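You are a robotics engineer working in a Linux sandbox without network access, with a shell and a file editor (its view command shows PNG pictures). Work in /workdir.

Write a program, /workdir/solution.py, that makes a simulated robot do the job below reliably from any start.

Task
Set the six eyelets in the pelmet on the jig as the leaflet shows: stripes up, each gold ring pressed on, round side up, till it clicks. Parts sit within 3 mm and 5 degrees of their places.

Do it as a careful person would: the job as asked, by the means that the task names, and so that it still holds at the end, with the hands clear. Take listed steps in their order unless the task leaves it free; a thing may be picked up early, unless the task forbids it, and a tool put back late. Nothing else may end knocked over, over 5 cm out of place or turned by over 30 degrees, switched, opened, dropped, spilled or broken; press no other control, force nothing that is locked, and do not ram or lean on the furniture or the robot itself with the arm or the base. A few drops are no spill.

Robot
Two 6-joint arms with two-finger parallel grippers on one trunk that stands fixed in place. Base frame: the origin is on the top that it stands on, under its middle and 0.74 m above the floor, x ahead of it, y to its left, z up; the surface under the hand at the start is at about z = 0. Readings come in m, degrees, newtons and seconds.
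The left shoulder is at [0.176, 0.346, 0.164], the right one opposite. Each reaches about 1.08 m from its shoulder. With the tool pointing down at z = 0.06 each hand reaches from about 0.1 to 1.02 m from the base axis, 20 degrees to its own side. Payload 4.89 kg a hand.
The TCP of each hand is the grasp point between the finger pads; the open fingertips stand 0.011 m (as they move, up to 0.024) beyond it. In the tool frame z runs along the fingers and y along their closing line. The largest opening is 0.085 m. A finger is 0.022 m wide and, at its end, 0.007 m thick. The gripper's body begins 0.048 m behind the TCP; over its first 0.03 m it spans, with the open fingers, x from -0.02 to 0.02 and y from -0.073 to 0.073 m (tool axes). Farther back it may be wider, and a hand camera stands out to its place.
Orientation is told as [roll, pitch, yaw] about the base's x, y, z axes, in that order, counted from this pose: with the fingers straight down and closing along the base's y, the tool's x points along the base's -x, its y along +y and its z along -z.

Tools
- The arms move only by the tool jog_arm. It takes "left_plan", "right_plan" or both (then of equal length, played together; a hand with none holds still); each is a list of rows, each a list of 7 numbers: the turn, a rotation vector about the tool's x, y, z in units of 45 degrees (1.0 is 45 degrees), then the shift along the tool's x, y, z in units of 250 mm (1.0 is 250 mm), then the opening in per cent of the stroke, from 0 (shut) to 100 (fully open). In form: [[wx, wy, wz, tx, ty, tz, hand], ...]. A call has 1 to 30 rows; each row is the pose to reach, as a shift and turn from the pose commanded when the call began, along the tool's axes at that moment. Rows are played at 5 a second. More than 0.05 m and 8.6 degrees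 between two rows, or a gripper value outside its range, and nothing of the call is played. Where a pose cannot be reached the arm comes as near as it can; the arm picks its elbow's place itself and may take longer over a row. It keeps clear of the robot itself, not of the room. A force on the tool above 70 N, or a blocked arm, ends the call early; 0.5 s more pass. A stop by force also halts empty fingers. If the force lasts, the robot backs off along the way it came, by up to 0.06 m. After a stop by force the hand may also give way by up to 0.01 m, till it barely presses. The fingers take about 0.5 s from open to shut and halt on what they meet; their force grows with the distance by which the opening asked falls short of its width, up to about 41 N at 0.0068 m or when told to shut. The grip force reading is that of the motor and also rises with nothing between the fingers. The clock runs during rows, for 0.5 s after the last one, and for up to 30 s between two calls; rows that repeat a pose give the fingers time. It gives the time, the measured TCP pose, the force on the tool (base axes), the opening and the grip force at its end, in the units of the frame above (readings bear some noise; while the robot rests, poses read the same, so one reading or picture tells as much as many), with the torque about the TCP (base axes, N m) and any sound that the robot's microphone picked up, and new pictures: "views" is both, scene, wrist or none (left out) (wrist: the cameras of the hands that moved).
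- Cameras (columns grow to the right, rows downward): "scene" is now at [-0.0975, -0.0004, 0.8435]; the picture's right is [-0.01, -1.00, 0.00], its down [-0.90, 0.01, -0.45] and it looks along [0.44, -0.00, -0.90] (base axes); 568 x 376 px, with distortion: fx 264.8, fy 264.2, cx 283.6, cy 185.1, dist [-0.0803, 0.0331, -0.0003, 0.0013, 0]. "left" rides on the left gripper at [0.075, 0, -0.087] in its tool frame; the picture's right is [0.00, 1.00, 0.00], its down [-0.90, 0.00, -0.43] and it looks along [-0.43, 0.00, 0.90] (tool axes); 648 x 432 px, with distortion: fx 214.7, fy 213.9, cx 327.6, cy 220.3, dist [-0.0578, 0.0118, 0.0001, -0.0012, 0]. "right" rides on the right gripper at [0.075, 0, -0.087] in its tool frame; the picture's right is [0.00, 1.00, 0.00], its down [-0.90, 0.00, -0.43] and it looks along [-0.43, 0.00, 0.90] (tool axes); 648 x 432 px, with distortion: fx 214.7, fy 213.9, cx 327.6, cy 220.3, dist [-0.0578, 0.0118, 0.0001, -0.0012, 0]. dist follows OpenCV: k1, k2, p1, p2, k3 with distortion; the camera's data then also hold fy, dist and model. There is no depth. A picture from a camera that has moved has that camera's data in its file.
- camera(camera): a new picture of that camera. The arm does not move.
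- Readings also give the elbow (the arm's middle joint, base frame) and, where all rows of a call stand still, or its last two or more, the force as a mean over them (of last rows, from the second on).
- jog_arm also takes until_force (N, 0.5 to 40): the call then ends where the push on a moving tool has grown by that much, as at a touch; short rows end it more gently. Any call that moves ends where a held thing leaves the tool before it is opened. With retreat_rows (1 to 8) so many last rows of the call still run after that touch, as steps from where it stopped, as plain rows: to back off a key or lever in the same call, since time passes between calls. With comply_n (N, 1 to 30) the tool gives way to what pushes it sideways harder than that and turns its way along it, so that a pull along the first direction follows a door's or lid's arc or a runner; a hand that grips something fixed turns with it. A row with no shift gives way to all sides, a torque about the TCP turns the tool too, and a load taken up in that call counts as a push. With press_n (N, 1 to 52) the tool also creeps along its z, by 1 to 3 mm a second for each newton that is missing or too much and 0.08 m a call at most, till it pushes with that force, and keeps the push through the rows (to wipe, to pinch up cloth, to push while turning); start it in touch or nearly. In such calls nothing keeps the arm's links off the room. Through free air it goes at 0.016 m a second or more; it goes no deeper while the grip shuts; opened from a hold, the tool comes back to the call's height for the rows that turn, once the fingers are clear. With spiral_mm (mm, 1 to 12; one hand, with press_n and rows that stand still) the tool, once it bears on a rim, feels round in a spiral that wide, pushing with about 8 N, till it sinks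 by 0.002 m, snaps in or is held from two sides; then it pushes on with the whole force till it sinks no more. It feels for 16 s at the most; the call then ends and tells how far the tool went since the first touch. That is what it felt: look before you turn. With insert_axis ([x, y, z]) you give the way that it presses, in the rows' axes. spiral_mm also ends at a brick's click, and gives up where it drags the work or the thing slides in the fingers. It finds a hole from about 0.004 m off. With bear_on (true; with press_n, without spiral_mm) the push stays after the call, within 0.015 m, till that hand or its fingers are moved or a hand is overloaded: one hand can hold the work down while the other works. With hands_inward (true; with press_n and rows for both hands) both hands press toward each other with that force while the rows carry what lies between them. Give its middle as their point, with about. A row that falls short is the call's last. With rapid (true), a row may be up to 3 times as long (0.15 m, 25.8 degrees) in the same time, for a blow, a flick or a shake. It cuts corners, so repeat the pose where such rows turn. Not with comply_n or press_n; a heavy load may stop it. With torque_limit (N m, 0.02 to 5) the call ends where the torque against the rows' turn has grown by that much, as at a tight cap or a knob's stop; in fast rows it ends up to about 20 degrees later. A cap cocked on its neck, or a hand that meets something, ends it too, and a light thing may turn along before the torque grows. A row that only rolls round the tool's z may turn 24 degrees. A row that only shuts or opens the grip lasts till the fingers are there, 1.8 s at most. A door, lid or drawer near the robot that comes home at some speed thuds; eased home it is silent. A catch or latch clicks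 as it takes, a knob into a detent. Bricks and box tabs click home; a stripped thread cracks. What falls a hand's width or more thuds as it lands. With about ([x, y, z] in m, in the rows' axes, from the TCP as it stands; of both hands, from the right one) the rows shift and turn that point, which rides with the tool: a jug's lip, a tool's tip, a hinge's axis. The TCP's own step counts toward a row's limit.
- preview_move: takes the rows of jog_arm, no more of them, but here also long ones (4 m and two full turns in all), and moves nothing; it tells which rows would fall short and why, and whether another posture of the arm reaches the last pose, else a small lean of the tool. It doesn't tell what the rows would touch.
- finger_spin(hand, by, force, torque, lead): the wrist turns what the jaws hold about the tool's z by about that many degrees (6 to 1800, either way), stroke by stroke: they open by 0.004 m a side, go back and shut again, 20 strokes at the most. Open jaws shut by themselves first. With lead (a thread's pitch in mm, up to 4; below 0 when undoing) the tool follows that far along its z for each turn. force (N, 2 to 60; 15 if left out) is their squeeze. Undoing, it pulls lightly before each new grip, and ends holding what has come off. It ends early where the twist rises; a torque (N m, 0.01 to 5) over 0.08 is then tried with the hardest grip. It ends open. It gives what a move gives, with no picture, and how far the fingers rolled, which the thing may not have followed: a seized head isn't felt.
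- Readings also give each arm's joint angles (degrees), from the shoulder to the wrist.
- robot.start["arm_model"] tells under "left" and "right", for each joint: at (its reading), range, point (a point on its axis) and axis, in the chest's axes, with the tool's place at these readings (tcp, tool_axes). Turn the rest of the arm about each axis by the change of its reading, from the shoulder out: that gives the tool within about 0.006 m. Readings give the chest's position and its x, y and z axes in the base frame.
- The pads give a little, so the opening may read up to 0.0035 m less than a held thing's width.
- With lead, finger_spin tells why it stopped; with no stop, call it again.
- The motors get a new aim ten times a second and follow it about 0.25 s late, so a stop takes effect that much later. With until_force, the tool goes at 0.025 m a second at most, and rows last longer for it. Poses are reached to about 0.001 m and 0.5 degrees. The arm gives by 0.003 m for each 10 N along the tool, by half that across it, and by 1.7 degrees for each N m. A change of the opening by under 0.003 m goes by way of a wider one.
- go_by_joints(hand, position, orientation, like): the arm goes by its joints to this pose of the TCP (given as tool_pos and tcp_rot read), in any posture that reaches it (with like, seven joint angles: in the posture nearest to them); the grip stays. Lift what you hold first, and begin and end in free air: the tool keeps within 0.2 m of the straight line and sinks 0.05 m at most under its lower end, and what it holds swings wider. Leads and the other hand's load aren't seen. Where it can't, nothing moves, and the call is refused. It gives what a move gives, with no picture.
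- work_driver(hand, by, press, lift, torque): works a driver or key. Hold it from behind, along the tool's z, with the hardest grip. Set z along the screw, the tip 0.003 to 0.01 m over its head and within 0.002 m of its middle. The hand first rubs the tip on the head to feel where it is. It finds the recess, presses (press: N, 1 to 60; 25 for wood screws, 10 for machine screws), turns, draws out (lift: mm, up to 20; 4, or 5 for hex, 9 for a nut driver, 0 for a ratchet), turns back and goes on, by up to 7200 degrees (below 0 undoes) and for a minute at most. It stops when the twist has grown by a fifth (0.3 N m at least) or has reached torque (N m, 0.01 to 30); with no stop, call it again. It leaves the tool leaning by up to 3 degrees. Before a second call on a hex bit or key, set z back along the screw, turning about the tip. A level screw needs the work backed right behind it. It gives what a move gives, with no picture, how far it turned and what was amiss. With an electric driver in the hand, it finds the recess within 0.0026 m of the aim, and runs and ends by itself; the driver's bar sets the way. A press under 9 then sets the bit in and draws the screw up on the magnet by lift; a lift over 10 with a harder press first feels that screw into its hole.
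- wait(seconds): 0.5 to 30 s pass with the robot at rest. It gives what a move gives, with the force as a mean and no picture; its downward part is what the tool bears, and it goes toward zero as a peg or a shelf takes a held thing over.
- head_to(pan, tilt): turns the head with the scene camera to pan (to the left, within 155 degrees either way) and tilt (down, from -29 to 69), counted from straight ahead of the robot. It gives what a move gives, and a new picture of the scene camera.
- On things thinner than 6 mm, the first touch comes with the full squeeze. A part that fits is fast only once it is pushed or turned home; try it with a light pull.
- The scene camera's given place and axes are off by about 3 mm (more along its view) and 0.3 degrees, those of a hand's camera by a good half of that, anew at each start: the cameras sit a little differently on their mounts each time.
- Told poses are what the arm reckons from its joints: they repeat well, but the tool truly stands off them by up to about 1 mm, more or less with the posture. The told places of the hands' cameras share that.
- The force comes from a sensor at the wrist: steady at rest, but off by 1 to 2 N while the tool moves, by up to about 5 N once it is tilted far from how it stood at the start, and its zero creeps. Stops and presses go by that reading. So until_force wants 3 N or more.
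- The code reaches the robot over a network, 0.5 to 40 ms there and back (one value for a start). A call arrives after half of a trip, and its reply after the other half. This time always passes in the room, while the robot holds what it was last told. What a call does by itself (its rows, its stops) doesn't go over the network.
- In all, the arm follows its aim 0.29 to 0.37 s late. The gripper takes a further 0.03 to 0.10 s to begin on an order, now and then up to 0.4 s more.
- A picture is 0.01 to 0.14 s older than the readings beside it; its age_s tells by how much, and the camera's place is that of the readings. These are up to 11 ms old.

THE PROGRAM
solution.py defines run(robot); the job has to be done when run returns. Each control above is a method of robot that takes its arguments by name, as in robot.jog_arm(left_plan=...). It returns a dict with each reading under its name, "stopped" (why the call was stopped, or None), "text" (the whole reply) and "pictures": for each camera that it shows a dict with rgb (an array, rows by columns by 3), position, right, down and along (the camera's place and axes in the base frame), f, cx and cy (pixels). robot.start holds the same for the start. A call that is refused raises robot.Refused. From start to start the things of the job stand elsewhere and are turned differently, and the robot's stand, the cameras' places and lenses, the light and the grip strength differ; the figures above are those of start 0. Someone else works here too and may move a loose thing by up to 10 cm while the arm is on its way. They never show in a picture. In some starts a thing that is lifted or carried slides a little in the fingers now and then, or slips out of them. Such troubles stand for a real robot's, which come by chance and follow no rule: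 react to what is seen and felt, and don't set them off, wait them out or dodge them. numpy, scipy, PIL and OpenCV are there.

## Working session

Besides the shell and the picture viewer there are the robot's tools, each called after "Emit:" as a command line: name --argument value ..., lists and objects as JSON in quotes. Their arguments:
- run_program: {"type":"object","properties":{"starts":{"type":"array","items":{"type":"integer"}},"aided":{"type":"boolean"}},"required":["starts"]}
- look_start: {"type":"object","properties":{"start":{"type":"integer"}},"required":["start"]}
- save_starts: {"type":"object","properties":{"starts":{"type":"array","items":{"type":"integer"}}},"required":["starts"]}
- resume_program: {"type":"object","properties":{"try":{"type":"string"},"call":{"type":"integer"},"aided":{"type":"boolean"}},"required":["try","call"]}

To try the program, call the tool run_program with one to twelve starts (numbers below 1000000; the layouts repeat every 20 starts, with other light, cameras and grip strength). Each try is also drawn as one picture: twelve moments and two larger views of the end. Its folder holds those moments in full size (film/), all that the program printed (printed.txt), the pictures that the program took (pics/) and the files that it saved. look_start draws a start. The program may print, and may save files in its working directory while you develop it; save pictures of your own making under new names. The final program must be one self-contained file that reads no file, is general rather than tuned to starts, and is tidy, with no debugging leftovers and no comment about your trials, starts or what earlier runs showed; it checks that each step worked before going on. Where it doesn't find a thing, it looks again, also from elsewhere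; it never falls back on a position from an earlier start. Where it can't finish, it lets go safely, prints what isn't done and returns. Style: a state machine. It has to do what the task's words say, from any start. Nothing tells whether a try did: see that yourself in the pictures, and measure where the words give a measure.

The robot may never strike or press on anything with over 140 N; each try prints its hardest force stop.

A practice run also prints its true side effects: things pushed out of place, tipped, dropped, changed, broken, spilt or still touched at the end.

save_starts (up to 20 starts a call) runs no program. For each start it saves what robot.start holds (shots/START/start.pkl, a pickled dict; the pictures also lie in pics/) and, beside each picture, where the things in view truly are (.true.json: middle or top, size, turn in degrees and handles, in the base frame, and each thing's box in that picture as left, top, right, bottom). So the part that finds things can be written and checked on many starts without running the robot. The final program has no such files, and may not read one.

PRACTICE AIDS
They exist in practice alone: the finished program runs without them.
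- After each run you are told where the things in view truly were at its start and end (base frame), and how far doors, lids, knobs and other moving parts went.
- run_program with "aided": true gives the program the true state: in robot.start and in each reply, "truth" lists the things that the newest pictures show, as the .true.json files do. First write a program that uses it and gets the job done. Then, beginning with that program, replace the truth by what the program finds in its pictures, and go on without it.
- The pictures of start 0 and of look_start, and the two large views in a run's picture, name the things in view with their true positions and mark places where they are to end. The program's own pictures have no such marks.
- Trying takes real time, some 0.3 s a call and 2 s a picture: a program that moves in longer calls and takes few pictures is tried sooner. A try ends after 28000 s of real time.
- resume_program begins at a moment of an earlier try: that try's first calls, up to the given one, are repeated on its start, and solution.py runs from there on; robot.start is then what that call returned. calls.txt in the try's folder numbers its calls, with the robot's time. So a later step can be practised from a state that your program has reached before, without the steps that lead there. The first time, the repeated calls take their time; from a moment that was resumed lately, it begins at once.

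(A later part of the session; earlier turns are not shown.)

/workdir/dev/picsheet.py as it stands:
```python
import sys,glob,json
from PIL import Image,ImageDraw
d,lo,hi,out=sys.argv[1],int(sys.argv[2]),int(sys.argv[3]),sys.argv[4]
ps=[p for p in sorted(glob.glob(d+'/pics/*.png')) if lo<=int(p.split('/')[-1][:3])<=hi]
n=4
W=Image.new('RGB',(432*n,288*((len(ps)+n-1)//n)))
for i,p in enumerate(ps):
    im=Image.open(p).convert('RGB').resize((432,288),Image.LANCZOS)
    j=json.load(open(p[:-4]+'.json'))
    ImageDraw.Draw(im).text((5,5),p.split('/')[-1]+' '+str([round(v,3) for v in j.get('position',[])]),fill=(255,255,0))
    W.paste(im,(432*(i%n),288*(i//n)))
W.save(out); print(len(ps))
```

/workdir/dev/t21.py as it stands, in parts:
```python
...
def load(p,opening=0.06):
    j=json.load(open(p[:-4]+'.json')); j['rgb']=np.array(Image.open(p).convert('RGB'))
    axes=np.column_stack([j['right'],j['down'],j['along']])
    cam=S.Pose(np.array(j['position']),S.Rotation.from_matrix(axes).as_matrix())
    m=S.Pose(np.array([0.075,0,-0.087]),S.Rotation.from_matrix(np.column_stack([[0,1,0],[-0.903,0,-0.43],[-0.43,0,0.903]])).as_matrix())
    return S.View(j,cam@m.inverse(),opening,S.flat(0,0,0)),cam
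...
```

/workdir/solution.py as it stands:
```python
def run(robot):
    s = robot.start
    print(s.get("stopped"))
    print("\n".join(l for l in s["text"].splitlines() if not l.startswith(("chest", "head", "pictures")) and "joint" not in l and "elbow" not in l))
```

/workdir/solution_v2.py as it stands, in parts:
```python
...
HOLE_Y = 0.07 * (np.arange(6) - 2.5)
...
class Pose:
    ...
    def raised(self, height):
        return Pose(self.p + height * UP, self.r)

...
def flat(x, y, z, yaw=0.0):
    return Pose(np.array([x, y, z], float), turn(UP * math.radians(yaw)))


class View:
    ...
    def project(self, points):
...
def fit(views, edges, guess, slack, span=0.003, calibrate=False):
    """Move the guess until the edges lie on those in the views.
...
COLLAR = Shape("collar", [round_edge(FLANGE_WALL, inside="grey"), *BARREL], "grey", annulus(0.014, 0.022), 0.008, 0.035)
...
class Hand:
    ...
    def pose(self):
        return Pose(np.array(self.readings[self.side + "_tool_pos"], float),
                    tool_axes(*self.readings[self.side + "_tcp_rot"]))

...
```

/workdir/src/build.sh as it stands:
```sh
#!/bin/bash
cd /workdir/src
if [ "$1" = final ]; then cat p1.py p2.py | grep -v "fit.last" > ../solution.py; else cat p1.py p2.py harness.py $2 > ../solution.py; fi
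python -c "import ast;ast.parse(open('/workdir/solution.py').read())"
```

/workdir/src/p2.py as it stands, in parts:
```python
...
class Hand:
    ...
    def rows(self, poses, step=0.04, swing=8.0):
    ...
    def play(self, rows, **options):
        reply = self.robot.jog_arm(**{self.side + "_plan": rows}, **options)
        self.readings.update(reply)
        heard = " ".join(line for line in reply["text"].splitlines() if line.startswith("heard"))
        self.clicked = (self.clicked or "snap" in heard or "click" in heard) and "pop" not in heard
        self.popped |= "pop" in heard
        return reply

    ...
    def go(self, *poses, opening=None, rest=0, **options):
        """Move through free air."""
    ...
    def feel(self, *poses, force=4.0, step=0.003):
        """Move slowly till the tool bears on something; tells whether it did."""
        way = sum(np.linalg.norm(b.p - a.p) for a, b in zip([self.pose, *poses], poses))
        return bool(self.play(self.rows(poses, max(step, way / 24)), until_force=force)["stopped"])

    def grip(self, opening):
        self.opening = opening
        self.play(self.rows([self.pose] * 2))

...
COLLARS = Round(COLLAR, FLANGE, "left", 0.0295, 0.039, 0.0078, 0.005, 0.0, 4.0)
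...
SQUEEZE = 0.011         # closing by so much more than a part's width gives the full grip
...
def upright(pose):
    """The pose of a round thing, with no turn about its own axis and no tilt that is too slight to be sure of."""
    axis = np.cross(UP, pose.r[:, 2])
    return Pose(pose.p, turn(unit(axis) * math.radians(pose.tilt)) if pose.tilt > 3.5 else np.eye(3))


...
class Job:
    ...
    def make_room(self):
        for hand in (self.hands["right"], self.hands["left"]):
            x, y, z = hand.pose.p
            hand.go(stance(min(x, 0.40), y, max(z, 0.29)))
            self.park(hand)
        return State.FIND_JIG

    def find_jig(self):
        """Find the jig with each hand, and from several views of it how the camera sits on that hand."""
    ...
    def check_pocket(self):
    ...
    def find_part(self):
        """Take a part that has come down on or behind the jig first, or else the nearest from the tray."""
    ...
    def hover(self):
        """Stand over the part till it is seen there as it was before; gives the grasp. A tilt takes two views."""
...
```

Emit:
resume_program --try "039_start218" --call 49

```text
start 218: the program ran to its end; ended at 103 s after 0 calls; force stops 0; side effects: ey back4 is still touched; picture: runs/041_start218/film.png
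truly, at the start (base frame, m): buckram strip middle [0.419, 0.289, 0.025], turned -85.0 degrees; striped pelmet middle [0.42, -0.235, 0.026], turned -91.0 degrees; eyelet collar middle [0.207, 0.375, 0.014], turned -89.0 degrees; eyelet collar middle [0.208, 0.302, 0.014], turned -89.0 degrees; eyelet collar middle [0.277, 0.449, 0.014], turned -89.0 degrees; eyelet collar middle [0.279, 0.376, 0.014], turned -89.0 degrees; eyelet collar middle [0.28, 0.303, 0.014], turned -89.0 degrees; eyelet ring middle [0.211, -0.288, 0.009], turned -87.0 degrees; eyelet ring middle [0.215, -0.361, 0.009], turned -87.0 degrees; eyelet ring middle [0.219, -0.434, 0.009], turned -87.0 degrees; eyelet ring middle [0.282, -0.284, 0.009], turned -87.0 degrees; eyelet ring middle [0.287, -0.357, 0.009], turned -87.0 degrees; eyelet ring middle [0.291, -0.43, 0.009], turned -87.0 degrees; leaflet middle [0.613, 0.032, 0.133], turned -89.0 degrees; pelmet rest middle [0.42, -0.235, 0.012], turned -91.0 degrees; buckram rest middle [0.419, 0.289, 0.012], turned -85.0 degrees
truly, at the end (base frame, m): buckram strip middle [0.419, 0.289, 0.025], turned -85.0 degrees; striped pelmet middle [0.42, -0.235, 0.026], turned -91.0 degrees; eyelet collar middle [0.207, 0.375, 0.014], turned -89.0 degrees; eyelet collar middle [0.271, -0.095, 0.029], turned -79.0 degrees; eyelet collar middle [0.277, 0.449, 0.014], turned -89.0 degrees; eyelet collar middle [0.279, 0.377, 0.014], turned -86.0 degrees; eyelet collar middle [0.27, -0.165, 0.029], turned -90.0 degrees; eyelet ring middle [0.211, -0.288, 0.009], turned -87.0 degrees; eyelet ring middle [0.215, -0.361, 0.009], turned -87.0 degrees; eyelet ring middle [0.219, -0.434, 0.009], turned -87.0 degrees; eyelet ring middle [0.282, -0.284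, 0.009], turned -87.0 degrees; eyelet ring middle [0.287, -0.357, 0.009], turned -87.0 degrees; eyelet ring middle [0.291, -0.43, 0.009], turned -87.0 degrees; back ring tray middle [0.243, 0.375, 0.005], turned -89.0 degrees; buckram rest middle [0.419, 0.289, 0.012], turned -85.0 degrees; front ring tray middle [0.251, -0.359, 0.005], turned -87.0 degrees
None
t: 103.1
left_tool_pos: [0.2852, 0.3758, 0.039]
left_tcp_rot: [-0.1, 29.9, -11.4]
left_contact_force: [-0.9, 0.3, 4.1]
left_mean force: [-1.08, 0.25, 3.61]
left_wrist_torque: [-0.2, -0.21, 0.09]
left_grip_width: 0.0288
left_finger_force: 35.3
right_tool_pos: [0.3992, -0.4006, 0.2188]
right_tcp_rot: [0.0, 0.1, 0.0]
right_contact_force: [-0.1, -0.1, 0.5]
right_mean force: [0.04, -0.12, 0.4]
right_wrist_torque: [0.01, -0.01, 0.0]
right_grip_width: 0.0852
right_finger_force: 0.1
```

Emit:
resume_program --try "039_start218" --call 77

```text
start 218: the program ran to its end; ended at 148 s after 0 calls; force stops 0; side effects: ey back3 is still touched; picture: runs/042_start218/film.png
truly, at the start (base frame, m): buckram strip middle [0.419, 0.289, 0.025], turned -85.0 degrees; striped pelmet middle [0.42, -0.235, 0.026], turned -91.0 degrees; eyelet collar middle [0.207, 0.375, 0.014], turned -89.0 degrees; eyelet collar middle [0.208, 0.302, 0.014], turned -89.0 degrees; eyelet collar middle [0.277, 0.449, 0.014], turned -89.0 degrees; eyelet collar middle [0.279, 0.376, 0.014], turned -89.0 degrees; eyelet collar middle [0.28, 0.303, 0.014], turned -89.0 degrees; eyelet ring middle [0.211, -0.288, 0.009], turned -87.0 degrees; eyelet ring middle [0.215, -0.361, 0.009], turned -87.0 degrees; eyelet ring middle [0.219, -0.434, 0.009], turned -87.0 degrees; eyelet ring middle [0.282, -0.284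, 0.009], turned -87.0 degrees; eyelet ring middle [0.287, -0.357, 0.009], turned -87.0 degrees; eyelet ring middle [0.291, -0.43, 0.009], turned -87.0 degrees; leaflet middle [0.613, 0.032, 0.133], turned -89.0 degrees; pelmet rest middle [0.42, -0.235, 0.012], turned -91.0 degrees; buckram rest middle [0.419, 0.289, 0.012], turned -85.0 degrees
truly, at the end (base frame, m): buckram strip middle [0.419, 0.289, 0.025], turned -85.0 degrees; striped pelmet middle [0.42, -0.235, 0.026], turned -91.0 degrees; eyelet collar middle [0.205, 0.448, 0.014], turned -89.0 degrees; eyelet collar middle [0.272, 0.044, 0.033], turned -105.0 degrees; eyelet collar middle [0.271, -0.095, 0.029], turned -79.0 degrees; eyelet collar middle [0.277, 0.449, 0.014], turned -89.0 degrees; eyelet collar middle [0.27, -0.025, 0.029], turned -105.0 degrees; eyelet collar middle [0.27, -0.165, 0.029], turned -90.0 degrees; eyelet ring middle [0.211, -0.288, 0.009], turned -87.0 degrees; eyelet ring middle [0.215, -0.361, 0.009], turned -87.0 degrees; eyelet ring middle [0.219, -0.434, 0.009], turned -87.0 degrees; eyelet ring middle [0.282, -0.284, 0.009], turned -87.0 degrees; eyelet ring middle [0.287, -0.357, 0.009], turned -87.0 degrees; eyelet ring middle [0.291, -0.43, 0.009], turned -87.0 degrees; back ring tray middle [0.243, 0.375, 0.005], turned -89.0 degrees; buckram rest middle [0.419, 0.289, 0.012], turned -85.0 degrees
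None
t: 148.1
left_tool_pos: [0.2827, 0.4501, 0.0437]
left_tcp_rot: [0.1, 29.9, 8.0]
left_contact_force: [-1.1, 1.3, 1.1]
left_mean force: [-1.35, 1.58, 0.87]
left_wrist_torque: [-0.15, -0.19, 0.13]
left_grip_width: 0.0292
left_finger_force: 32.6
right_tool_pos: [0.3992, -0.4006, 0.2188]
right_tcp_rot: [0.0, 0.1, 0.0]
right_contact_force: [-0.1, 0.0, 0.1]
right_mean force: [0.06, -0.02, 0.32]
right_wrist_torque: [-0.02, -0.02, 0.0]
right_grip_width: 0.0852
right_finger_force: 0.1
```

```bash
cd /workdir; python dev/picsheet.py runs/039_start218 76 141 /tmp/s218.png; ls runs/042_start218 runs/042_start218/pics | head -20
```

```text
21
runs/042_start218:
calls.txt
film
film.png
printed.txt
solution.pyls: cannot access 'runs/042_start218/pics': No such file or directory
```

View /tmp/s218.png

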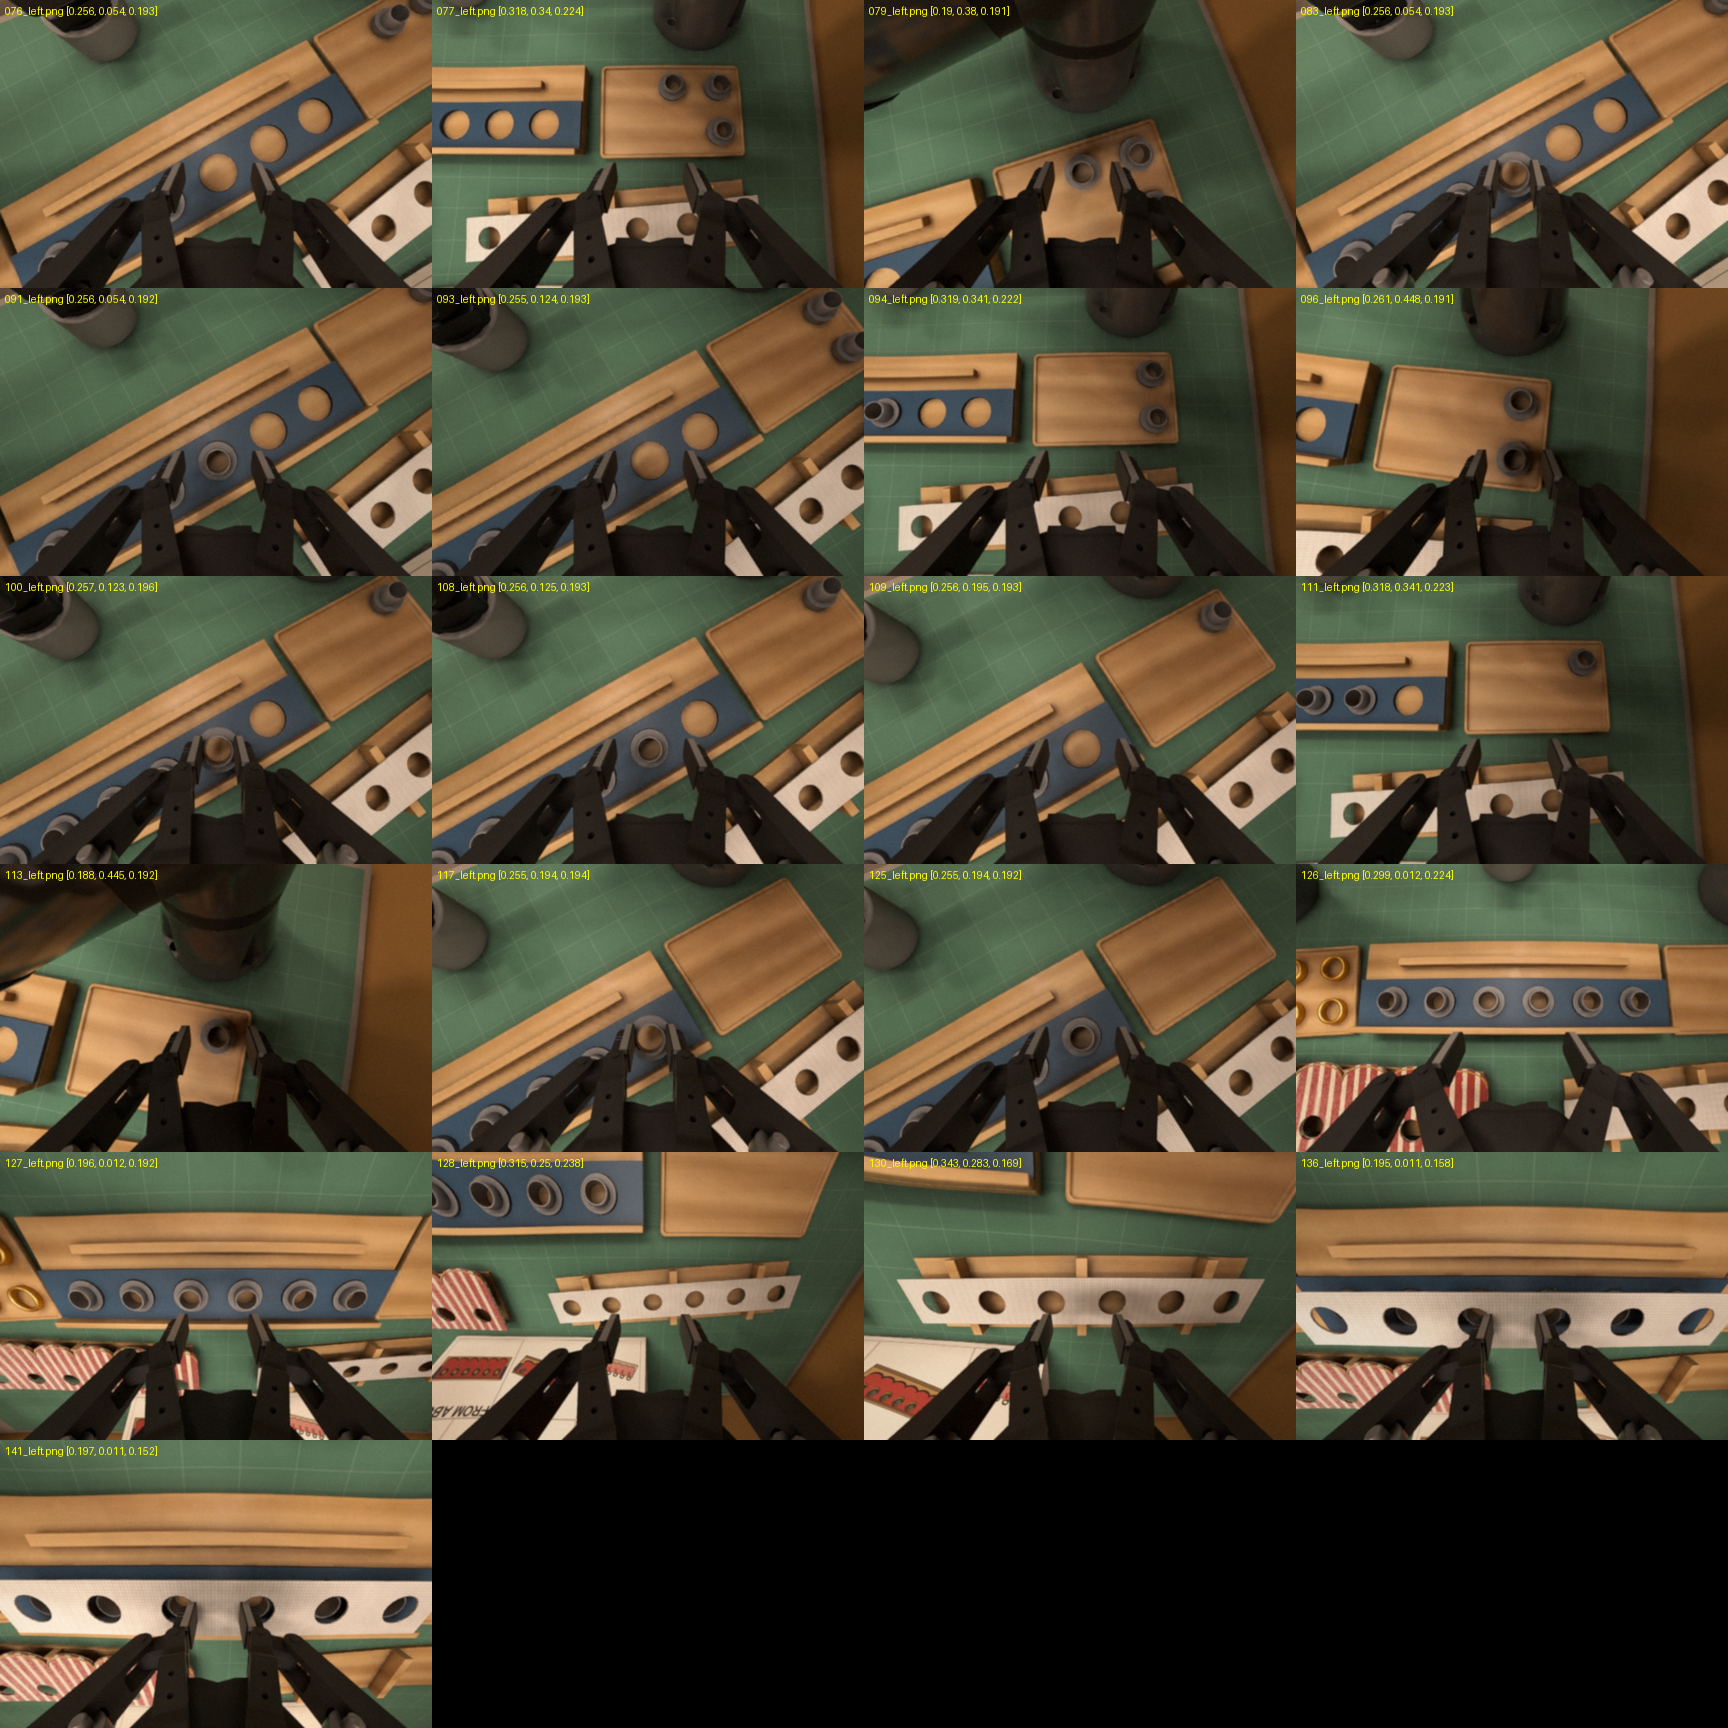

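```bash
cd /workdir; grep -E "^(49|77|115) " runs/039_start218/calls.txt; tail -2 runs/042_start218/calls.txt; cat > dev/t24.py <<'E'
import sys; sys.argv=['x','solution_v2.py']
exec(open('dev/t21.py').read().split("if __name__")[0])
np.set_printoptions(suppress=True,precision=4)
ims=[]
for n,ks in (('057',[1]),('074',[2]),('091',[3]),('108',[4]),('094',[3]),('126',range(6)),('127',range(6))):
    v,_=load(f'runs/039_start218/pics/{n}_left.png',0.06 if n not in('126','127') else 0.08)
    for k in ks:
        site=S.flat(0.2705,0.01+S.HOLE_Y[k],0.02)
        m=S.fit([v],S.COLLAR.edges,site,(0.003,0.003,0.003,8,8,0.01),0.004)
        print(n,k,m.pose.p,round(m.pose.tilt,1),round(m.support,2))
        if k in (2,3):
            c=v.project(site.raised(0.008).p)
            ims.append(cv2.resize(cv2.getRectSubPix(np.clip(v.rgb[...,::-1]*1.4,0,255).astype(np.uint8),(80,80),(float(c[0]),float(c[1]))),None,fx=3,fy=3,interpolation=cv2.INTER_CUBIC))
cv2.imwrite('/tmp/a.png',np.hstack(ims))
E
python dev/t24.py
```

```text
49 103.1 s jog_arm
77 148.0 s jog_arm
115 209.3 s jog_arm
76 146.8 s jog_arm
77 148.1 s jog_arm
057 1 [ 0.2703 -0.0951  0.0178] 0.4 1.0
074 2 [ 0.2698 -0.0239  0.0179] 0.5 1.0
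091 3 [0.2697 0.0444 0.0178] 0.7 1.0
108 4 [0.2699 0.1152 0.0176] 0.5 1.0
094 3 [0.2689 0.0435 0.0192] 1.5 0.6
126 0 [ 0.2685 -0.1671  0.0176] 0.6 0.81
126 1 [ 0.2692 -0.0969  0.0171] 0.5 0.82
126 2 [ 0.2686 -0.0256  0.0154] 1.1 1.0
126 3 [0.2687 0.0454 0.0154] 0.6 1.0
126 4 [0.2692 0.1169 0.0172] 0.7 0.82
126 5 [0.2694 0.1866 0.0174] 0.5 0.77
127 0 [ 0.2697 -0.1658  0.0181] 2.7 0.6
127 1 [ 0.2711 -0.0964  0.0174] 1.1 0.83
127 2 [ 0.2719 -0.0252  0.0167] 1.3 0.84
127 3 [0.2721 0.0454 0.0166] 1.4 0.83
127 4 [0.2713 0.1166 0.0173] 1.4 0.82
127 5 [0.2707 0.1856 0.0182] 2.2 0.59
```

View /tmp/a.png

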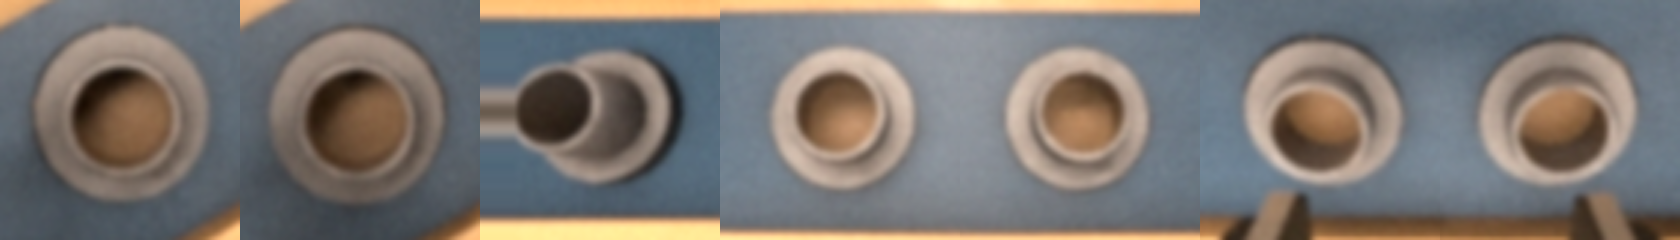

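View /workdir/runs/042_start218/film.png

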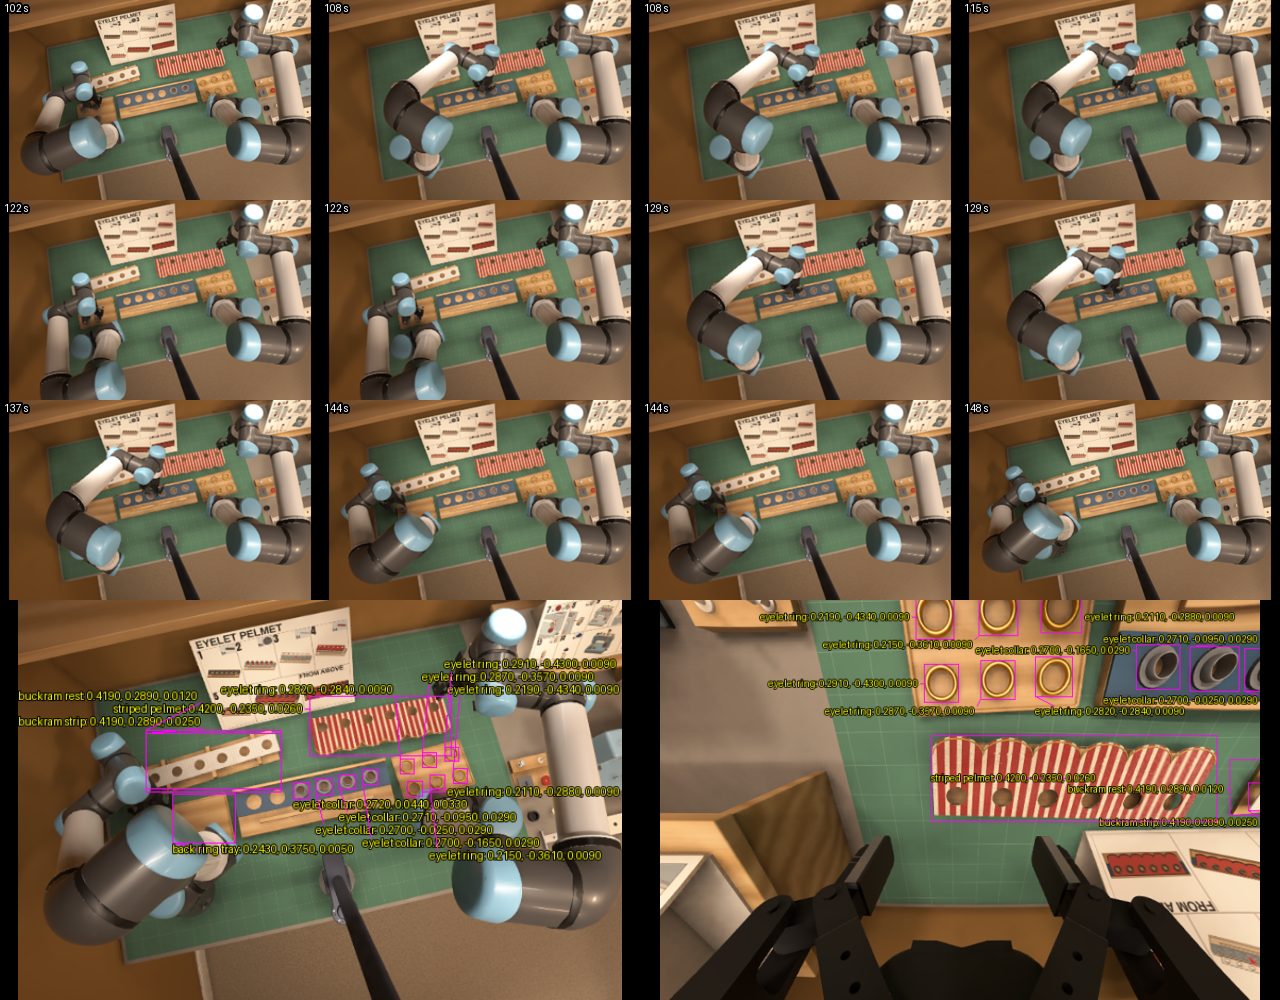

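Emit:
resume_program --try "039_start218" --call 91

```text
start 218: the program ran to its end; ended at 171 s after 0 calls; force stops 0; side effects: ey back0 is still touched; picture: runs/043_start218/film.png
truly, at the start (base frame, m): buckram strip middle [0.419, 0.289, 0.025], turned -85.0 degrees; striped pelmet middle [0.42, -0.235, 0.026], turned -91.0 degrees; eyelet collar middle [0.207, 0.375, 0.014], turned -89.0 degrees; eyelet collar middle [0.208, 0.302, 0.014], turned -89.0 degrees; eyelet collar middle [0.277, 0.449, 0.014], turned -89.0 degrees; eyelet collar middle [0.279, 0.376, 0.014], turned -89.0 degrees; eyelet collar middle [0.28, 0.303, 0.014], turned -89.0 degrees; eyelet ring middle [0.211, -0.288, 0.009], turned -87.0 degrees; eyelet ring middle [0.215, -0.361, 0.009], turned -87.0 degrees; eyelet ring middle [0.219, -0.434, 0.009], turned -87.0 degrees; eyelet ring middle [0.282, -0.284, 0.009], turned -87.0 degrees; eyelet ring middle [0.287, -0.357, 0.009], turned -87.0 degrees; eyelet ring middle [0.291, -0.43, 0.009], turned -87.0 degrees; leaflet middle [0.613, 0.032, 0.133], turned -89.0 degrees; pelmet rest middle [0.42, -0.235, 0.012], turned -91.0 degrees; buckram rest middle [0.419, 0.289, 0.012], turned -85.0 degrees
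truly, at the end (base frame, m): buckram strip middle [0.419, 0.289, 0.025], turned -85.0 degrees; striped pelmet middle [0.42, -0.235, 0.026], turned -91.0 degrees; eyelet collar middle [0.203, 0.448, 0.014], turned -84.0 degrees; eyelet collar middle [0.272, 0.044, 0.033], turned -105.0 degrees; eyelet collar middle [0.271, -0.095, 0.029], turned -79.0 degrees; eyelet collar middle [0.272, 0.114, 0.032], turned -127.0 degrees; eyelet collar middle [0.27, -0.025, 0.029], turned -105.0 degrees; eyelet collar middle [0.27, -0.165, 0.029], turned -90.0 degrees; eyelet ring middle [0.211, -0.288, 0.009], turned -87.0 degrees; eyelet ring middle [0.215, -0.361, 0.009], turned -87.0 degrees; eyelet ring middle [0.219, -0.434, 0.009], turned -87.0 degrees; eyelet ring middle [0.282, -0.284, 0.009], turned -87.0 degrees; eyelet ring middle [0.287, -0.357, 0.009], turned -87.0 degrees; eyelet ring middle [0.291, -0.43, 0.009], turned -87.0 degrees; back ring tray middle [0.243, 0.375, 0.005], turned -89.0 degrees; front ring tray middle [0.251, -0.359, 0.005], turned -87.0 degrees
None
t: 171.4
left_tool_pos: [0.2119, 0.4497, 0.0494]
left_tcp_rot: [0.0, 29.9, 11.5]
left_contact_force: [0.1, 2.5, 9.1]
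left_mean force: [0.3, 2.06, 7.81]
left_wrist_torque: [-0.16, -0.24, 0.14]
left_grip_width: 0.018
left_finger_force: 1.9
right_tool_pos: [0.3992, -0.4006, 0.2188]
right_tcp_rot: [0.0, 0.1, 0.0]
right_contact_force: [0.2, 0.3, 0.2]
right_mean force: [0.08, 0.15, 0.25]
right_wrist_torque: [-0.05, 0.02, 0.0]
right_grip_width: 0.0852
right_finger_force: 0.1
```

```bash
cd /workdir; cp solution_v2.py solution.py; grep -h -o "\[.*\]$" runs/03[1-6]*/log.txt | sed 's/^.*g[0-9.-]* \[/[/' | sed 's/[0-9.-]\+/N/g' | sort | uniq -c | sort -rn | head -20 | cut -c1-330; echo; grep -n "70 N" runs/0[23]*/log.txt | grep -v "stops so far: [0-9]*, the hardest at [0-9]* N'\]" | cut -c1-420 | head -20
```

```text
    150 ['heard: snap']
     99 ['stops so far: N, the hardest at N N']
     45 ['right hand would fall short: row N, N (row N: the arm would meet the other arm; short by N m and N degrees; no clear posture reaches the last pose from here; it does with the tool turned by [N, N, N] degrees about the base axes)']
     34 [N N  N ]
     30 ['left hand would fall short: row N, N (row N: the arm would meet the other arm; short by N m and N degrees; no clear posture reaches the last pose from here)']
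     19 ['right hand would fall short: row N (row N: the arm would meet the other arm; short by N m and N degrees; no clear posture reaches the last pose from here; it does with the tool turned by [N, N, N] degrees about the base axes)']
     19 ["right hand would fall short: row N, N (row N: the arm would meet the robot's body; short by N m and N degrees; no clear posture reaches the last pose from here; it does with the tool turned by [N, N, N] degrees about the base axes)"]
     18 ['left hand would fall short: row N (row N: the arm would meet the other arm; short by N m and N degrees; no clear posture reaches the last pose from here)']
     18 ['left hand out of reach, approached as far as the arm can: row N (row N: the arm would meet the other arm; short by N m and N degrees)']
     17 ['right hand out of reach, approached as far as the arm can: row N (row N: the arm would meet the other arm; short by N m and N degrees)', 'stops so far: N, the hardest at N N']
     15 ['left hand would fall short: row N, N (row N: the arm would meet the other arm; short by N m and N degrees; no clear posture reaches the last pose from here; it does with the tool turned by [N, N, N] degrees about the base axes)']
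     14 [N  N  N ]
     12 [N  N   N ]
     10 [ N N   N ]
      7 [ N N  N ]
      6 [N N N ]
      6 [N   N   N ]
      5 [N  N N ]
      5 ["right hand would fall short: row N (row N: the arm would meet the robot's body; short by N m and N degrees; no clear posture reaches the last pose from here; it does with the tool turned by [N, N, N] degrees about the base axes)"]
      5 [ N  N  N ]

runs/021_start2/log.txt:359:319 t502.9 pick_part:ring1 jog_ {} r [0.2536, -0.2573, 0.0405] [0.1, 30.1, 38.8] w0.0064 F[1.8, -2.2, 1.4] g35.5 ['stops so far: 1, the hardest at 70 N', 'stopped in row 1 (right hand): the force on the tool passed its limit at 70 N (the readings are from after the stop); the commanded pose is now the measured one']
runs/033_start120/log.txt:96:88 t160.0 pick_part:collar3 jog_ {} l [0.1193, -0.0275, 0.034] [0.0, 30.0, -39.9] w0.0296 F[0.2, -1.4, 2.0] g42.0 ['stops so far: 1, the hardest at 70 N', 'stopped in row 1 (left hand): the force on the tool passed its limit at 70 N (the readings are from after the stop); the commanded pose is now the measured one']
```

```bash
cd /workdir; sed -n 90,100p runs/033_start120/log.txt | cut -c1-330; grep -l "stops so far" runs/0*/log.txt; echo; grep -h "pick_part:collar" runs/031_start10[4-9]/log.txt | grep "jog_ {} " | awk '{print}' | cut -c1-170 | head -40
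```

```text
82 t151.7 recover:collar3 prev {} l [0.1213, -0.0261, 0.0341] [0.0, 30.2, -29.7] w0.0432 F[-0.7, -0.8, 0.5] g0.0 
83 t153.0 recover:collar3 jog_ {} l [0.1212, -0.0257, 0.1099] [0.0, 30.1, -29.7] w0.0432 F[-0.4, -1.0, -0.4] g0.0 
84 t154.8 check_pocket:collar3 jog_ {'views': 'wrist'} l [0.2742, -0.0281, 0.0795] [0.3, 30.2, -29.9] w0.06 F[-0.2, -0.9, 0.1] g0.1  PIC34
85 t154.8 pick_part:collar3 prev {} l [0.2742, -0.0281, 0.0795] [0.3, 30.2, -29.9] w0.06 F[-0.2, -0.9, 0.1] g0.1 
86 t156.7 pick_part:collar3 jog_ {'views': 'wrist'} l [0.1179, -0.0258, 0.0786] [0.0, 29.9, -39.9] w0.052 F[0.1, -0.9, -0.1] g0.0  PIC35
87 t159.2 pick_part:collar3 jog_ {'until_force': 5.0} l [0.1191, -0.0274, 0.0335] [0.0, 29.9, -39.9] w0.044 F[-0.2, -0.8, -0.1] g0.0 
88 t160.0 pick_part:collar3 jog_ {} l [0.1193, -0.0275, 0.034] [0.0, 30.0, -39.9] w0.0296 F[0.2, -1.4, 2.0] g42.0 ['stops so far: 1, the hardest at 70 N', 'stopped in row 1 (left hand): the force on the tool passed its limit at 70 N (the readings are from after the stop); the commanded pose is now the measured one']
89 t162.2 set_part:collar3 jog_ {'views': 'wrist'} l [0.2745, -0.0279, 0.0815] [0.1, 30.0, -30.0] w0.0296 F[-0.4, -0.7, 0.1] g41.8 ['stops so far: 1, the hardest at 70 N'] PIC36
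90 t163.1 set_part:collar3 jog_ {} l [0.2749, -0.0283, 0.0649] [0.1, 30.0, -30.0] w0.0296 F[-0.3, -0.9, 0.1] g42.1 ['stops so far: 1, the hardest at 70 N']
91 t163.9 set_part:collar3 jog_ {} l [0.2751, -0.0283, 0.064] [0.1, 30.0, -30.0] w0.0296 F[0.1, -1.2, 0.0] g41.6 ['stops so far: 1, the hardest at 70 N']
92 t164.7 set_part:collar3 jog_ {} l [0.2749, -0.0282, 0.0617] [0.1, 30.0, -30.0] w0.0296 F[-0.3, -1.1, 0.0] g41.4 ['stops so far: 1, the hardest at 70 N']
runs/021_start2/log.txt
runs/033_start120/log.txt

21 t54.7 pick_part:collar1 jog_ {} l [0.2752, 0.3103, 0.0394] [0.1, 30.1, -27.2] w0.0299 F[0.0, 0.2, -0.2] g27.8 
35 t78.1 pick_part:collar2 jog_ {} l [0.2029, 0.3075, 0.039] [0.1, 30.3, -38.2] w0.0296 F[0.2, 0.4, 0.4] g26.8 
49 t100.3 pick_part:collar3 jog_ {} l [0.2742, 0.3851, 0.0393] [0.2, 30.3, -9.4] w0.0293 F[0.0, 0.7, 0.1] g27.1 
63 t122.4 pick_part:collar4 jog_ {} l [0.202, 0.3829, 0.0393] [-0.3, 29.9, -15.0] w0.0287 F[0.1, 1.3, 1.2] g27.8 
77 t144.4 pick_part:collar5 jog_ {} l [0.2731, 0.4593, 0.039] [0.0, 29.9, 11.0] w0.0296 F[0.3, 0.2, 0.0] g27.9 
91 t166.4 pick_part:collar6 jog_ {} l [0.2006, 0.4585, 0.0394] [0.1, 29.8, 15.7] w0.0287 F[0.4, 1.6, -0.2] g26.6 
21 t54.5 pick_part:collar1 jog_ {} l [0.29, 0.308, 0.0398] [0.3, 30.2, -26.1] w0.03 F[-1.1, -0.2, -0.2] g25.8 
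35 t77.6 pick_part:collar2 jog_ {} l [0.2171, 0.3067, 0.0392] [0.1, 30.1, -36.0] w0.0295 F[-1.2, -0.5, 0.9] g25.9 
49 t100.1 pick_part:collar3 jog_ {} l [0.2905, 0.3824, 0.0389] [0.0, 30.0, -9.1] w0.0295 F[-0.3, -0.5, 0.2] g26.0 
63 t122.2 pick_part:collar4 jog_ {} l [0.2183, 0.3823, 0.0399] [0.3, 29.8, -13.3] w0.0293 F[-0.6, -0.8, -0.5] g24.7 
77 t143.8 pick_part:collar5 jog_ {} l [0.2906, 0.4567, 0.0389] [-0.1, 30.4, 9.4] w0.0295 F[0.0, -0.3, 0.3] g25.3 
93 t173.3 pick_part:collar6 jog_ {} l [0.2184, 0.4577, 0.0391] [-0.1, 30.1, 13.3] w0.0293 F[0.5, -0.5, 1.4] g24.9 
21 t53.5 pick_part:collar1 jog_ {} l [0.2189, 0.3, 0.0392] [-0.2, 30.0, -38.0] w0.0293 F[0.5, -0.1, 1.1] g26.9 
35 t76.1 pick_part:collar2 jog_ {} l [0.2919, 0.3052, 0.0392] [0.4, 30.1, -26.7] w0.03 F[0.6, -0.3, 1.3] g26.6 
49 t97.8 pick_part:collar3 jog_ {} l [0.2154, 0.375, 0.0397] [0.0, 30.1, -16.2] w0.0293 F[0.2, 0.1, 0.5] g25.6 
63 t119.1 pick_part:collar4 jog_ {} l [0.288, 0.3796, 0.0394] [-0.3, 30.1, -10.4] w0.0293 F[0.8, -0.1, 1.1] g26.2 
77 t140.1 pick_part:collar5 jog_ {} l [0.283, 0.4541, 0.0392] [0.0, 29.6, 8.7] w0.0295 F[1.3, -0.3, 0.7] g26.7 
91 t161.2 pick_part:collar6 jog_ {} l [0.2111, 0.4503, 0.0391] [0.2, 30.2, 11.8] w0.0295 F[2.0, 0.2, 3.5] g25.9 
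21 t55.0 pick_part:collar1 jog_ {} l [0.2772, 0.3036, 0.0389] [-0.1, 29.8, -28.7] w0.029 F[-0.4, -4.3, 4.7] g20.8 
35 t78.8 pick_part:collar2 jog_ {} l [0.2045, 0.3116, 0.039] [0.2, 30.2, -37.7] w0.0301 F[-0.5, -3.2, 0.7] g20.9 
49 t101.2 pick_part:collar3 jog_ {} l [0.285, 0.3776, 0.0391] [-0.2, 29.9, -10.5] w0.0301 F[-0.8, -4.2, 2.7] g20.9 
63 t123.6 pick_part:collar4 jog_ {} l [0.2137, 0.3871, 0.0394] [0.1, 30.0, -11.9] w0.0297 F[-0.6, -3.4, 0.0] g21.0 
77 t145.2 pick_part:collar5 jog_ {} l [0.2943, 0.4524, 0.039] [0.0, 29.9, 8.2] w0.0287 F[-0.3, -4.3, 0.3] g19.9 
91 t167.1 pick_part:collar6 jog_ {} l [0.222, 0.4618, 0.0393] [0.2, 29.9, 14.2] w0.0297 F[-1.9, -4.3, 2.8] g20.6 
21 t53.5 pick_part:collar1 jog_ {} l [0.229, 0.3108, 0.039] [0.0, 29.9, -33.4] w0.0291 F[-1.2, -0.3, 3.1] g29.5 
35 t75.6 pick_part:collar2 jog_ {} l [0.3, 0.3284, 0.0389] [0.0, 30.1, -20.8] w0.0301 F[-1.5, 0.7, 2.0] g29.4 
49 t97.1 pick_part:collar3 jog_ {} l [0.2141, 0.3847, 0.039] [0.0, 30.0, -13.1] w0.0301 F[-0.8, 0.1, 4.3] g29.9 
63 t118.2 pick_part:collar4 jog_ {} l [0.2849, 0.4005, 0.0388] [0.2, 30.0, -4.6] w0.0291 F[0.4, -0.1, 6.3] g28.1 
77 t139.7 pick_part:collar5 jog_ {} l [0.1987, 0.4589, 0.0389] [0.3, 30.0, 16.1] w0.0301 F[1.0, 0.1, 6.0] g29.4 
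91 t160.6 pick_part:collar6 jog_ {} l [0.269, 0.4742, 0.039] [0.3, 29.9, 15.4] w0.0301 F[-0.4, 0.0, 4.5] g29.8 
21 t54.3 pick_part:collar1 jog_ {} l [0.2746, 0.3055, 0.0391] [0.1, 30.0, -28.8] w0.03 F[-1.7, 2.4, 0.9] g31.8 
35 t77.3 pick_part:collar2 jog_ {} l [0.2028, 0.3028, 0.0389] [0.0, 29.9, -39.2] w0.0296 F[-1.1, 1.2, 1.2] g30.2 
49 t99.5 pick_part:collar3 jog_ {} l [0.2742, 0.3798, 0.0387] [-0.2, 30.0, -10.8] w0.0292 F[-0.6, 1.0, 1.7] g31.2 
63 t121.5 pick_part:collar4 jog_ {} l [0.2024, 0.3778, 0.0393] [-0.1, 30.0, -16.8] w0.0292 F[-1.8, 1.7, -0.1] g31.8 
77 t143.3 pick_part:collar5 jog_ {} l [0.2738, 0.4549, 0.0389] [0.0, 30.3, 9.7] w0.0296 F[0.7, 1.0, 3.1] g30.3 
91 t164.9 pick_part:collar6 jog_ {} l [0.201, 0.454, 0.0393] [-0.2, 29.9, 13.3] w0.0292 F[-0.2, 1.6, -0.3] g31.4 
```

```bash
cd /workdir; cat src/x1.py; cat > dev/gripdur.py <<'E'
import glob
for d in sorted(glob.glob('runs/03[789]_start*')):
    L=[l.split() for l in open(d+'/calls.txt')]
    t=[0]+[float(l[1]) for l in L]; out=[]
    for i,l in enumerate(L):
        if l[3]=='preview_move' and i+5<len(L): out.append('/'.join(f'{t[i+k+1]-t[i+k]:.1f}' for k in (3,4)))
    print(d[-3:],*out)
E
python dev/gripdur.py
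cat > src/x4.py <<'E'
def experiment(job, tap):
    job.make_room(); job.find_jig()
    rng = np.random.default_rng(1)
    job.check_pocket(); job.find_part()
    hand, part = job.hand, COLLARS
    spots = sorted(job.others, key=lambda p: p.p[1])
    res = []
    for spot in spots[:3]:
        job.found = upright(spot)
        grasp = job.hover()
        tool = job.found @ grasp
        print('found', job.found.p * 1e3)
        hand.go(tool.raised(0.012), opening=part.opening)
        side = 1
        for dz in (0.002, 0.001, 0.0, -0.0005, -0.001, -0.0015):
            for dy in (0.0, 0.001, 0.002, 0.003):
                side = -side
                tool = tool @ flat(0, side * dy, 0)
                hit = hand.feel(tool.raised(dz), force=5.0, step=0.005)
                z = hand.pose.p[2]
                hand.opening = part.width - SQUEEZE
                r = hand.play(hand.rows([hand.pose] * 2))
                res.append(f"dz{dz*1e3:+.1f} dy{dy*1e3:.0f} hit{int(hit)} z{z*1e3:.1f} F{r['left_contact_force']} w{hand.width*1e3:.1f} {'STOP' if r['stopped'] else ''}")
                hand.grip(part.opening)
                hand.go(tool.raised(0.008))
        hand.go(tool.raised(0.04))
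    open('res.txt', 'w').write('\n'.join(res))
E
src/build.sh dev x4.py
```

```text
def run(robot):
    np.set_printoptions(suppress=True, precision=1, linewidth=200)
    rd = dict(robot.start); rd['arm_model']={'left':{'point':[[.06,.42,0]]}}; rd['chest position']=[0,0,0]
    h = Hand(robot, 'left', rd); h.opening = 0
    p0 = h.pose.p; c = np.zeros(3); out = []
    def mv(*ds, **k):
        nonlocal c
        h.play(h.rows([Pose(h.pose.p + np.array(d) * 1e-3, h.pose.r) for d in ds], k.pop('step', .04)), **k); c = c + ds[-1]
        out.append(f"{ds} cmd {c} meas-cmd {(h.pose.p - p0) * 1e3 - c} {rd['left_tcp_rot']}")
    for ax in (0, 1):
        for s in [1] * 5 + [-1] * 7 + [1] * 2: mv(tuple(np.eye(3)[ax].__mul__(.3 * s).tolist()))
    for d in ((5,0,0),(-5,0,0),(0,5,0),(0,-5,0),(0,0,5),(0,0,5)): mv(d, (0,0,0))
    for d in ((.3,0),(.3,0),(-.3,0),(-.3,0),(0,.3),(0,.3),(0,-.3),(0,-.3)): mv((*d,6), (*d,3), (*d,0))
    for k in range(3): mv((0,0,0))
    print('\n'.join(out))
200 1.2/3.9 1.3/3.7 1.3/3.7 1.3/3.2 1.2/3.3 1.3/2.8 1.3/4.0 1.3/3.7 1.2/3.7 1.3/3.5 1.3/3.5 1.3/3.0
201 1.2/4.1 1.3/3.6 1.3/3.6 1.3/3.2 1.3/3.2 1.2/3.1 1.3/4.1 1.2/3.7 1.2/3.7 1.2/3.3 1.3/3.2 1.3/3.1
202 1.2/3.8 1.2/3.6 1.2/3.6 1.2/3.2 1.2/3.2 1.2/2.8 1.2/3.8 1.2/3.6 1.2/3.6 1.2/3.2 1.2/3.2 1.2/2.8
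203 1.3/3.9 1.3/3.7 1.3/3.7 1.4/3.3 1.3/3.2 1.2/3.1 1.3/4.1 1.3/3.7 1.3/3.7 1.3/3.3 1.3/3.5 1.3/3.1
204 1.3/3.9 1.5/4.1 1.3/3.3 1.3/3.3 1.3/3.2 1.3/3.1 1.3/3.9 1.3/3.7 1.2/3.7 1.3/3.3 1.5/3.8 0.9/1.2 1.3/2.5
205 1.3/3.8 1.3/3.6 1.3/3.6 1.3/3.2 1.3/3.2 1.3/2.8 1.3/3.8 1.2/3.7 1.3/3.6 1.3/3.3 1.3/3.2 1.2/2.9
206 1.3/3.8 1.3/3.6 1.2/3.7 1.3/3.3 1.3/3.3 1.3/2.8 1.3/3.9 1.2/3.7 1.3/3.7 1.2/3.3 1.3/3.3 1.3/2.9
207 1.2/3.8 1.2/3.6 1.2/3.7 1.6/3.3 1.2/3.2 1.3/3.0 1.3/4.0 1.2/3.6 1.2/3.6 1.3/3.2 1.3/3.2 1.3/3.0
208 1.2/4.1 1.3/3.6 1.2/3.7 1.3/3.2 1.2/3.2 1.3/3.0 1.2/3.9 1.3/3.6 1.3/3.6 1.3/3.2 1.3/3.2 1.2/3.1
209 1.3/3.8 1.3/3.7 1.3/3.7 1.3/3.3 1.3/3.3 1.3/3.1 1.3/3.9 1.2/3.7 1.3/3.6 1.3/3.2 1.5/3.0 1.3/3.3 1.3/2.7
210 1.3/4.1 1.3/3.7 1.3/3.8 1.3/3.5 1.4/3.3 1.3/3.1 1.3/3.9 1.3/3.7 1.3/3.5 1.3/3.3 0.9/1.3 0.9/1.3
211 1.2/3.8 1.3/3.6 1.3/3.6 1.3/3.2 1.3/3.2 1.6/2.9 1.2/4.1 1.2/3.7 1.3/3.6 1.2/3.2 1.2/3.2 1.3/3.0
212 1.2/3.9 1.2/3.6 1.2/3.6 1.3/3.2 1.3/3.2 1.3/2.8 1.2/3.9 1.2/3.6 1.2/3.6 1.2/3.2 1.2/3.3 0.0/1.0 2.1/0.5 1.3/2.4
213 1.1/0.0 3.6/0.6 1.2/4.1 1.2/3.7 1.2/3.7 1.2/3.3 1.2/3.5 1.3/3.0 1.3/3.8 1.2/3.7 1.3/3.6 1.2/3.2 1.4/3.3 1.2/2.9
214 1.3/4.1 1.2/3.7 0.9/1.2 0.8/3.2 1.3/3.3 0.8/1.3 1.2/4.1 1.3/3.7 1.3/3.6 1.2/3.3 1.2/3.3 0.9/1.2
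215 1.3/3.8 1.2/3.7 1.3/3.6 1.2/3.1 1.3/3.3 1.4/2.9 1.2/3.9 1.3/3.6 1.3/3.6 1.2/3.3 1.3/3.2 1.3/2.9
216 1.2/3.9 1.2/3.6 1.2/3.6 1.2/3.2 1.2/3.2 1.2/3.0 1.2/3.9 1.2/3.6 1.2/3.6 1.3/3.2 1.2/3.2 1.2/2.8
217 1.2/4.0 1.2/3.7 1.3/3.6 1.3/3.2 1.2/3.3 1.7/3.0 1.2/3.9 1.2/3.5 1.2/3.4 1.3/3.2 1.3/3.2 1.2/2.8
218 1.3/4.0 1.5/3.8 1.5/3.7 1.3/3.3 0.8/3.3 1.5/2.9 1.4/3.9 1.4/3.7 1.3/3.7 1.3/3.4 1.3/3.3 1.3/2.9
219 1.2/3.8 1.2/3.6 1.2/3.6 1.3/3.2 1.3/3.2 1.2/3.0 1.2/4.0 1.2/3.7 1.2/3.7 1.2/3.2 1.2/3.2 1.3/3.0
```

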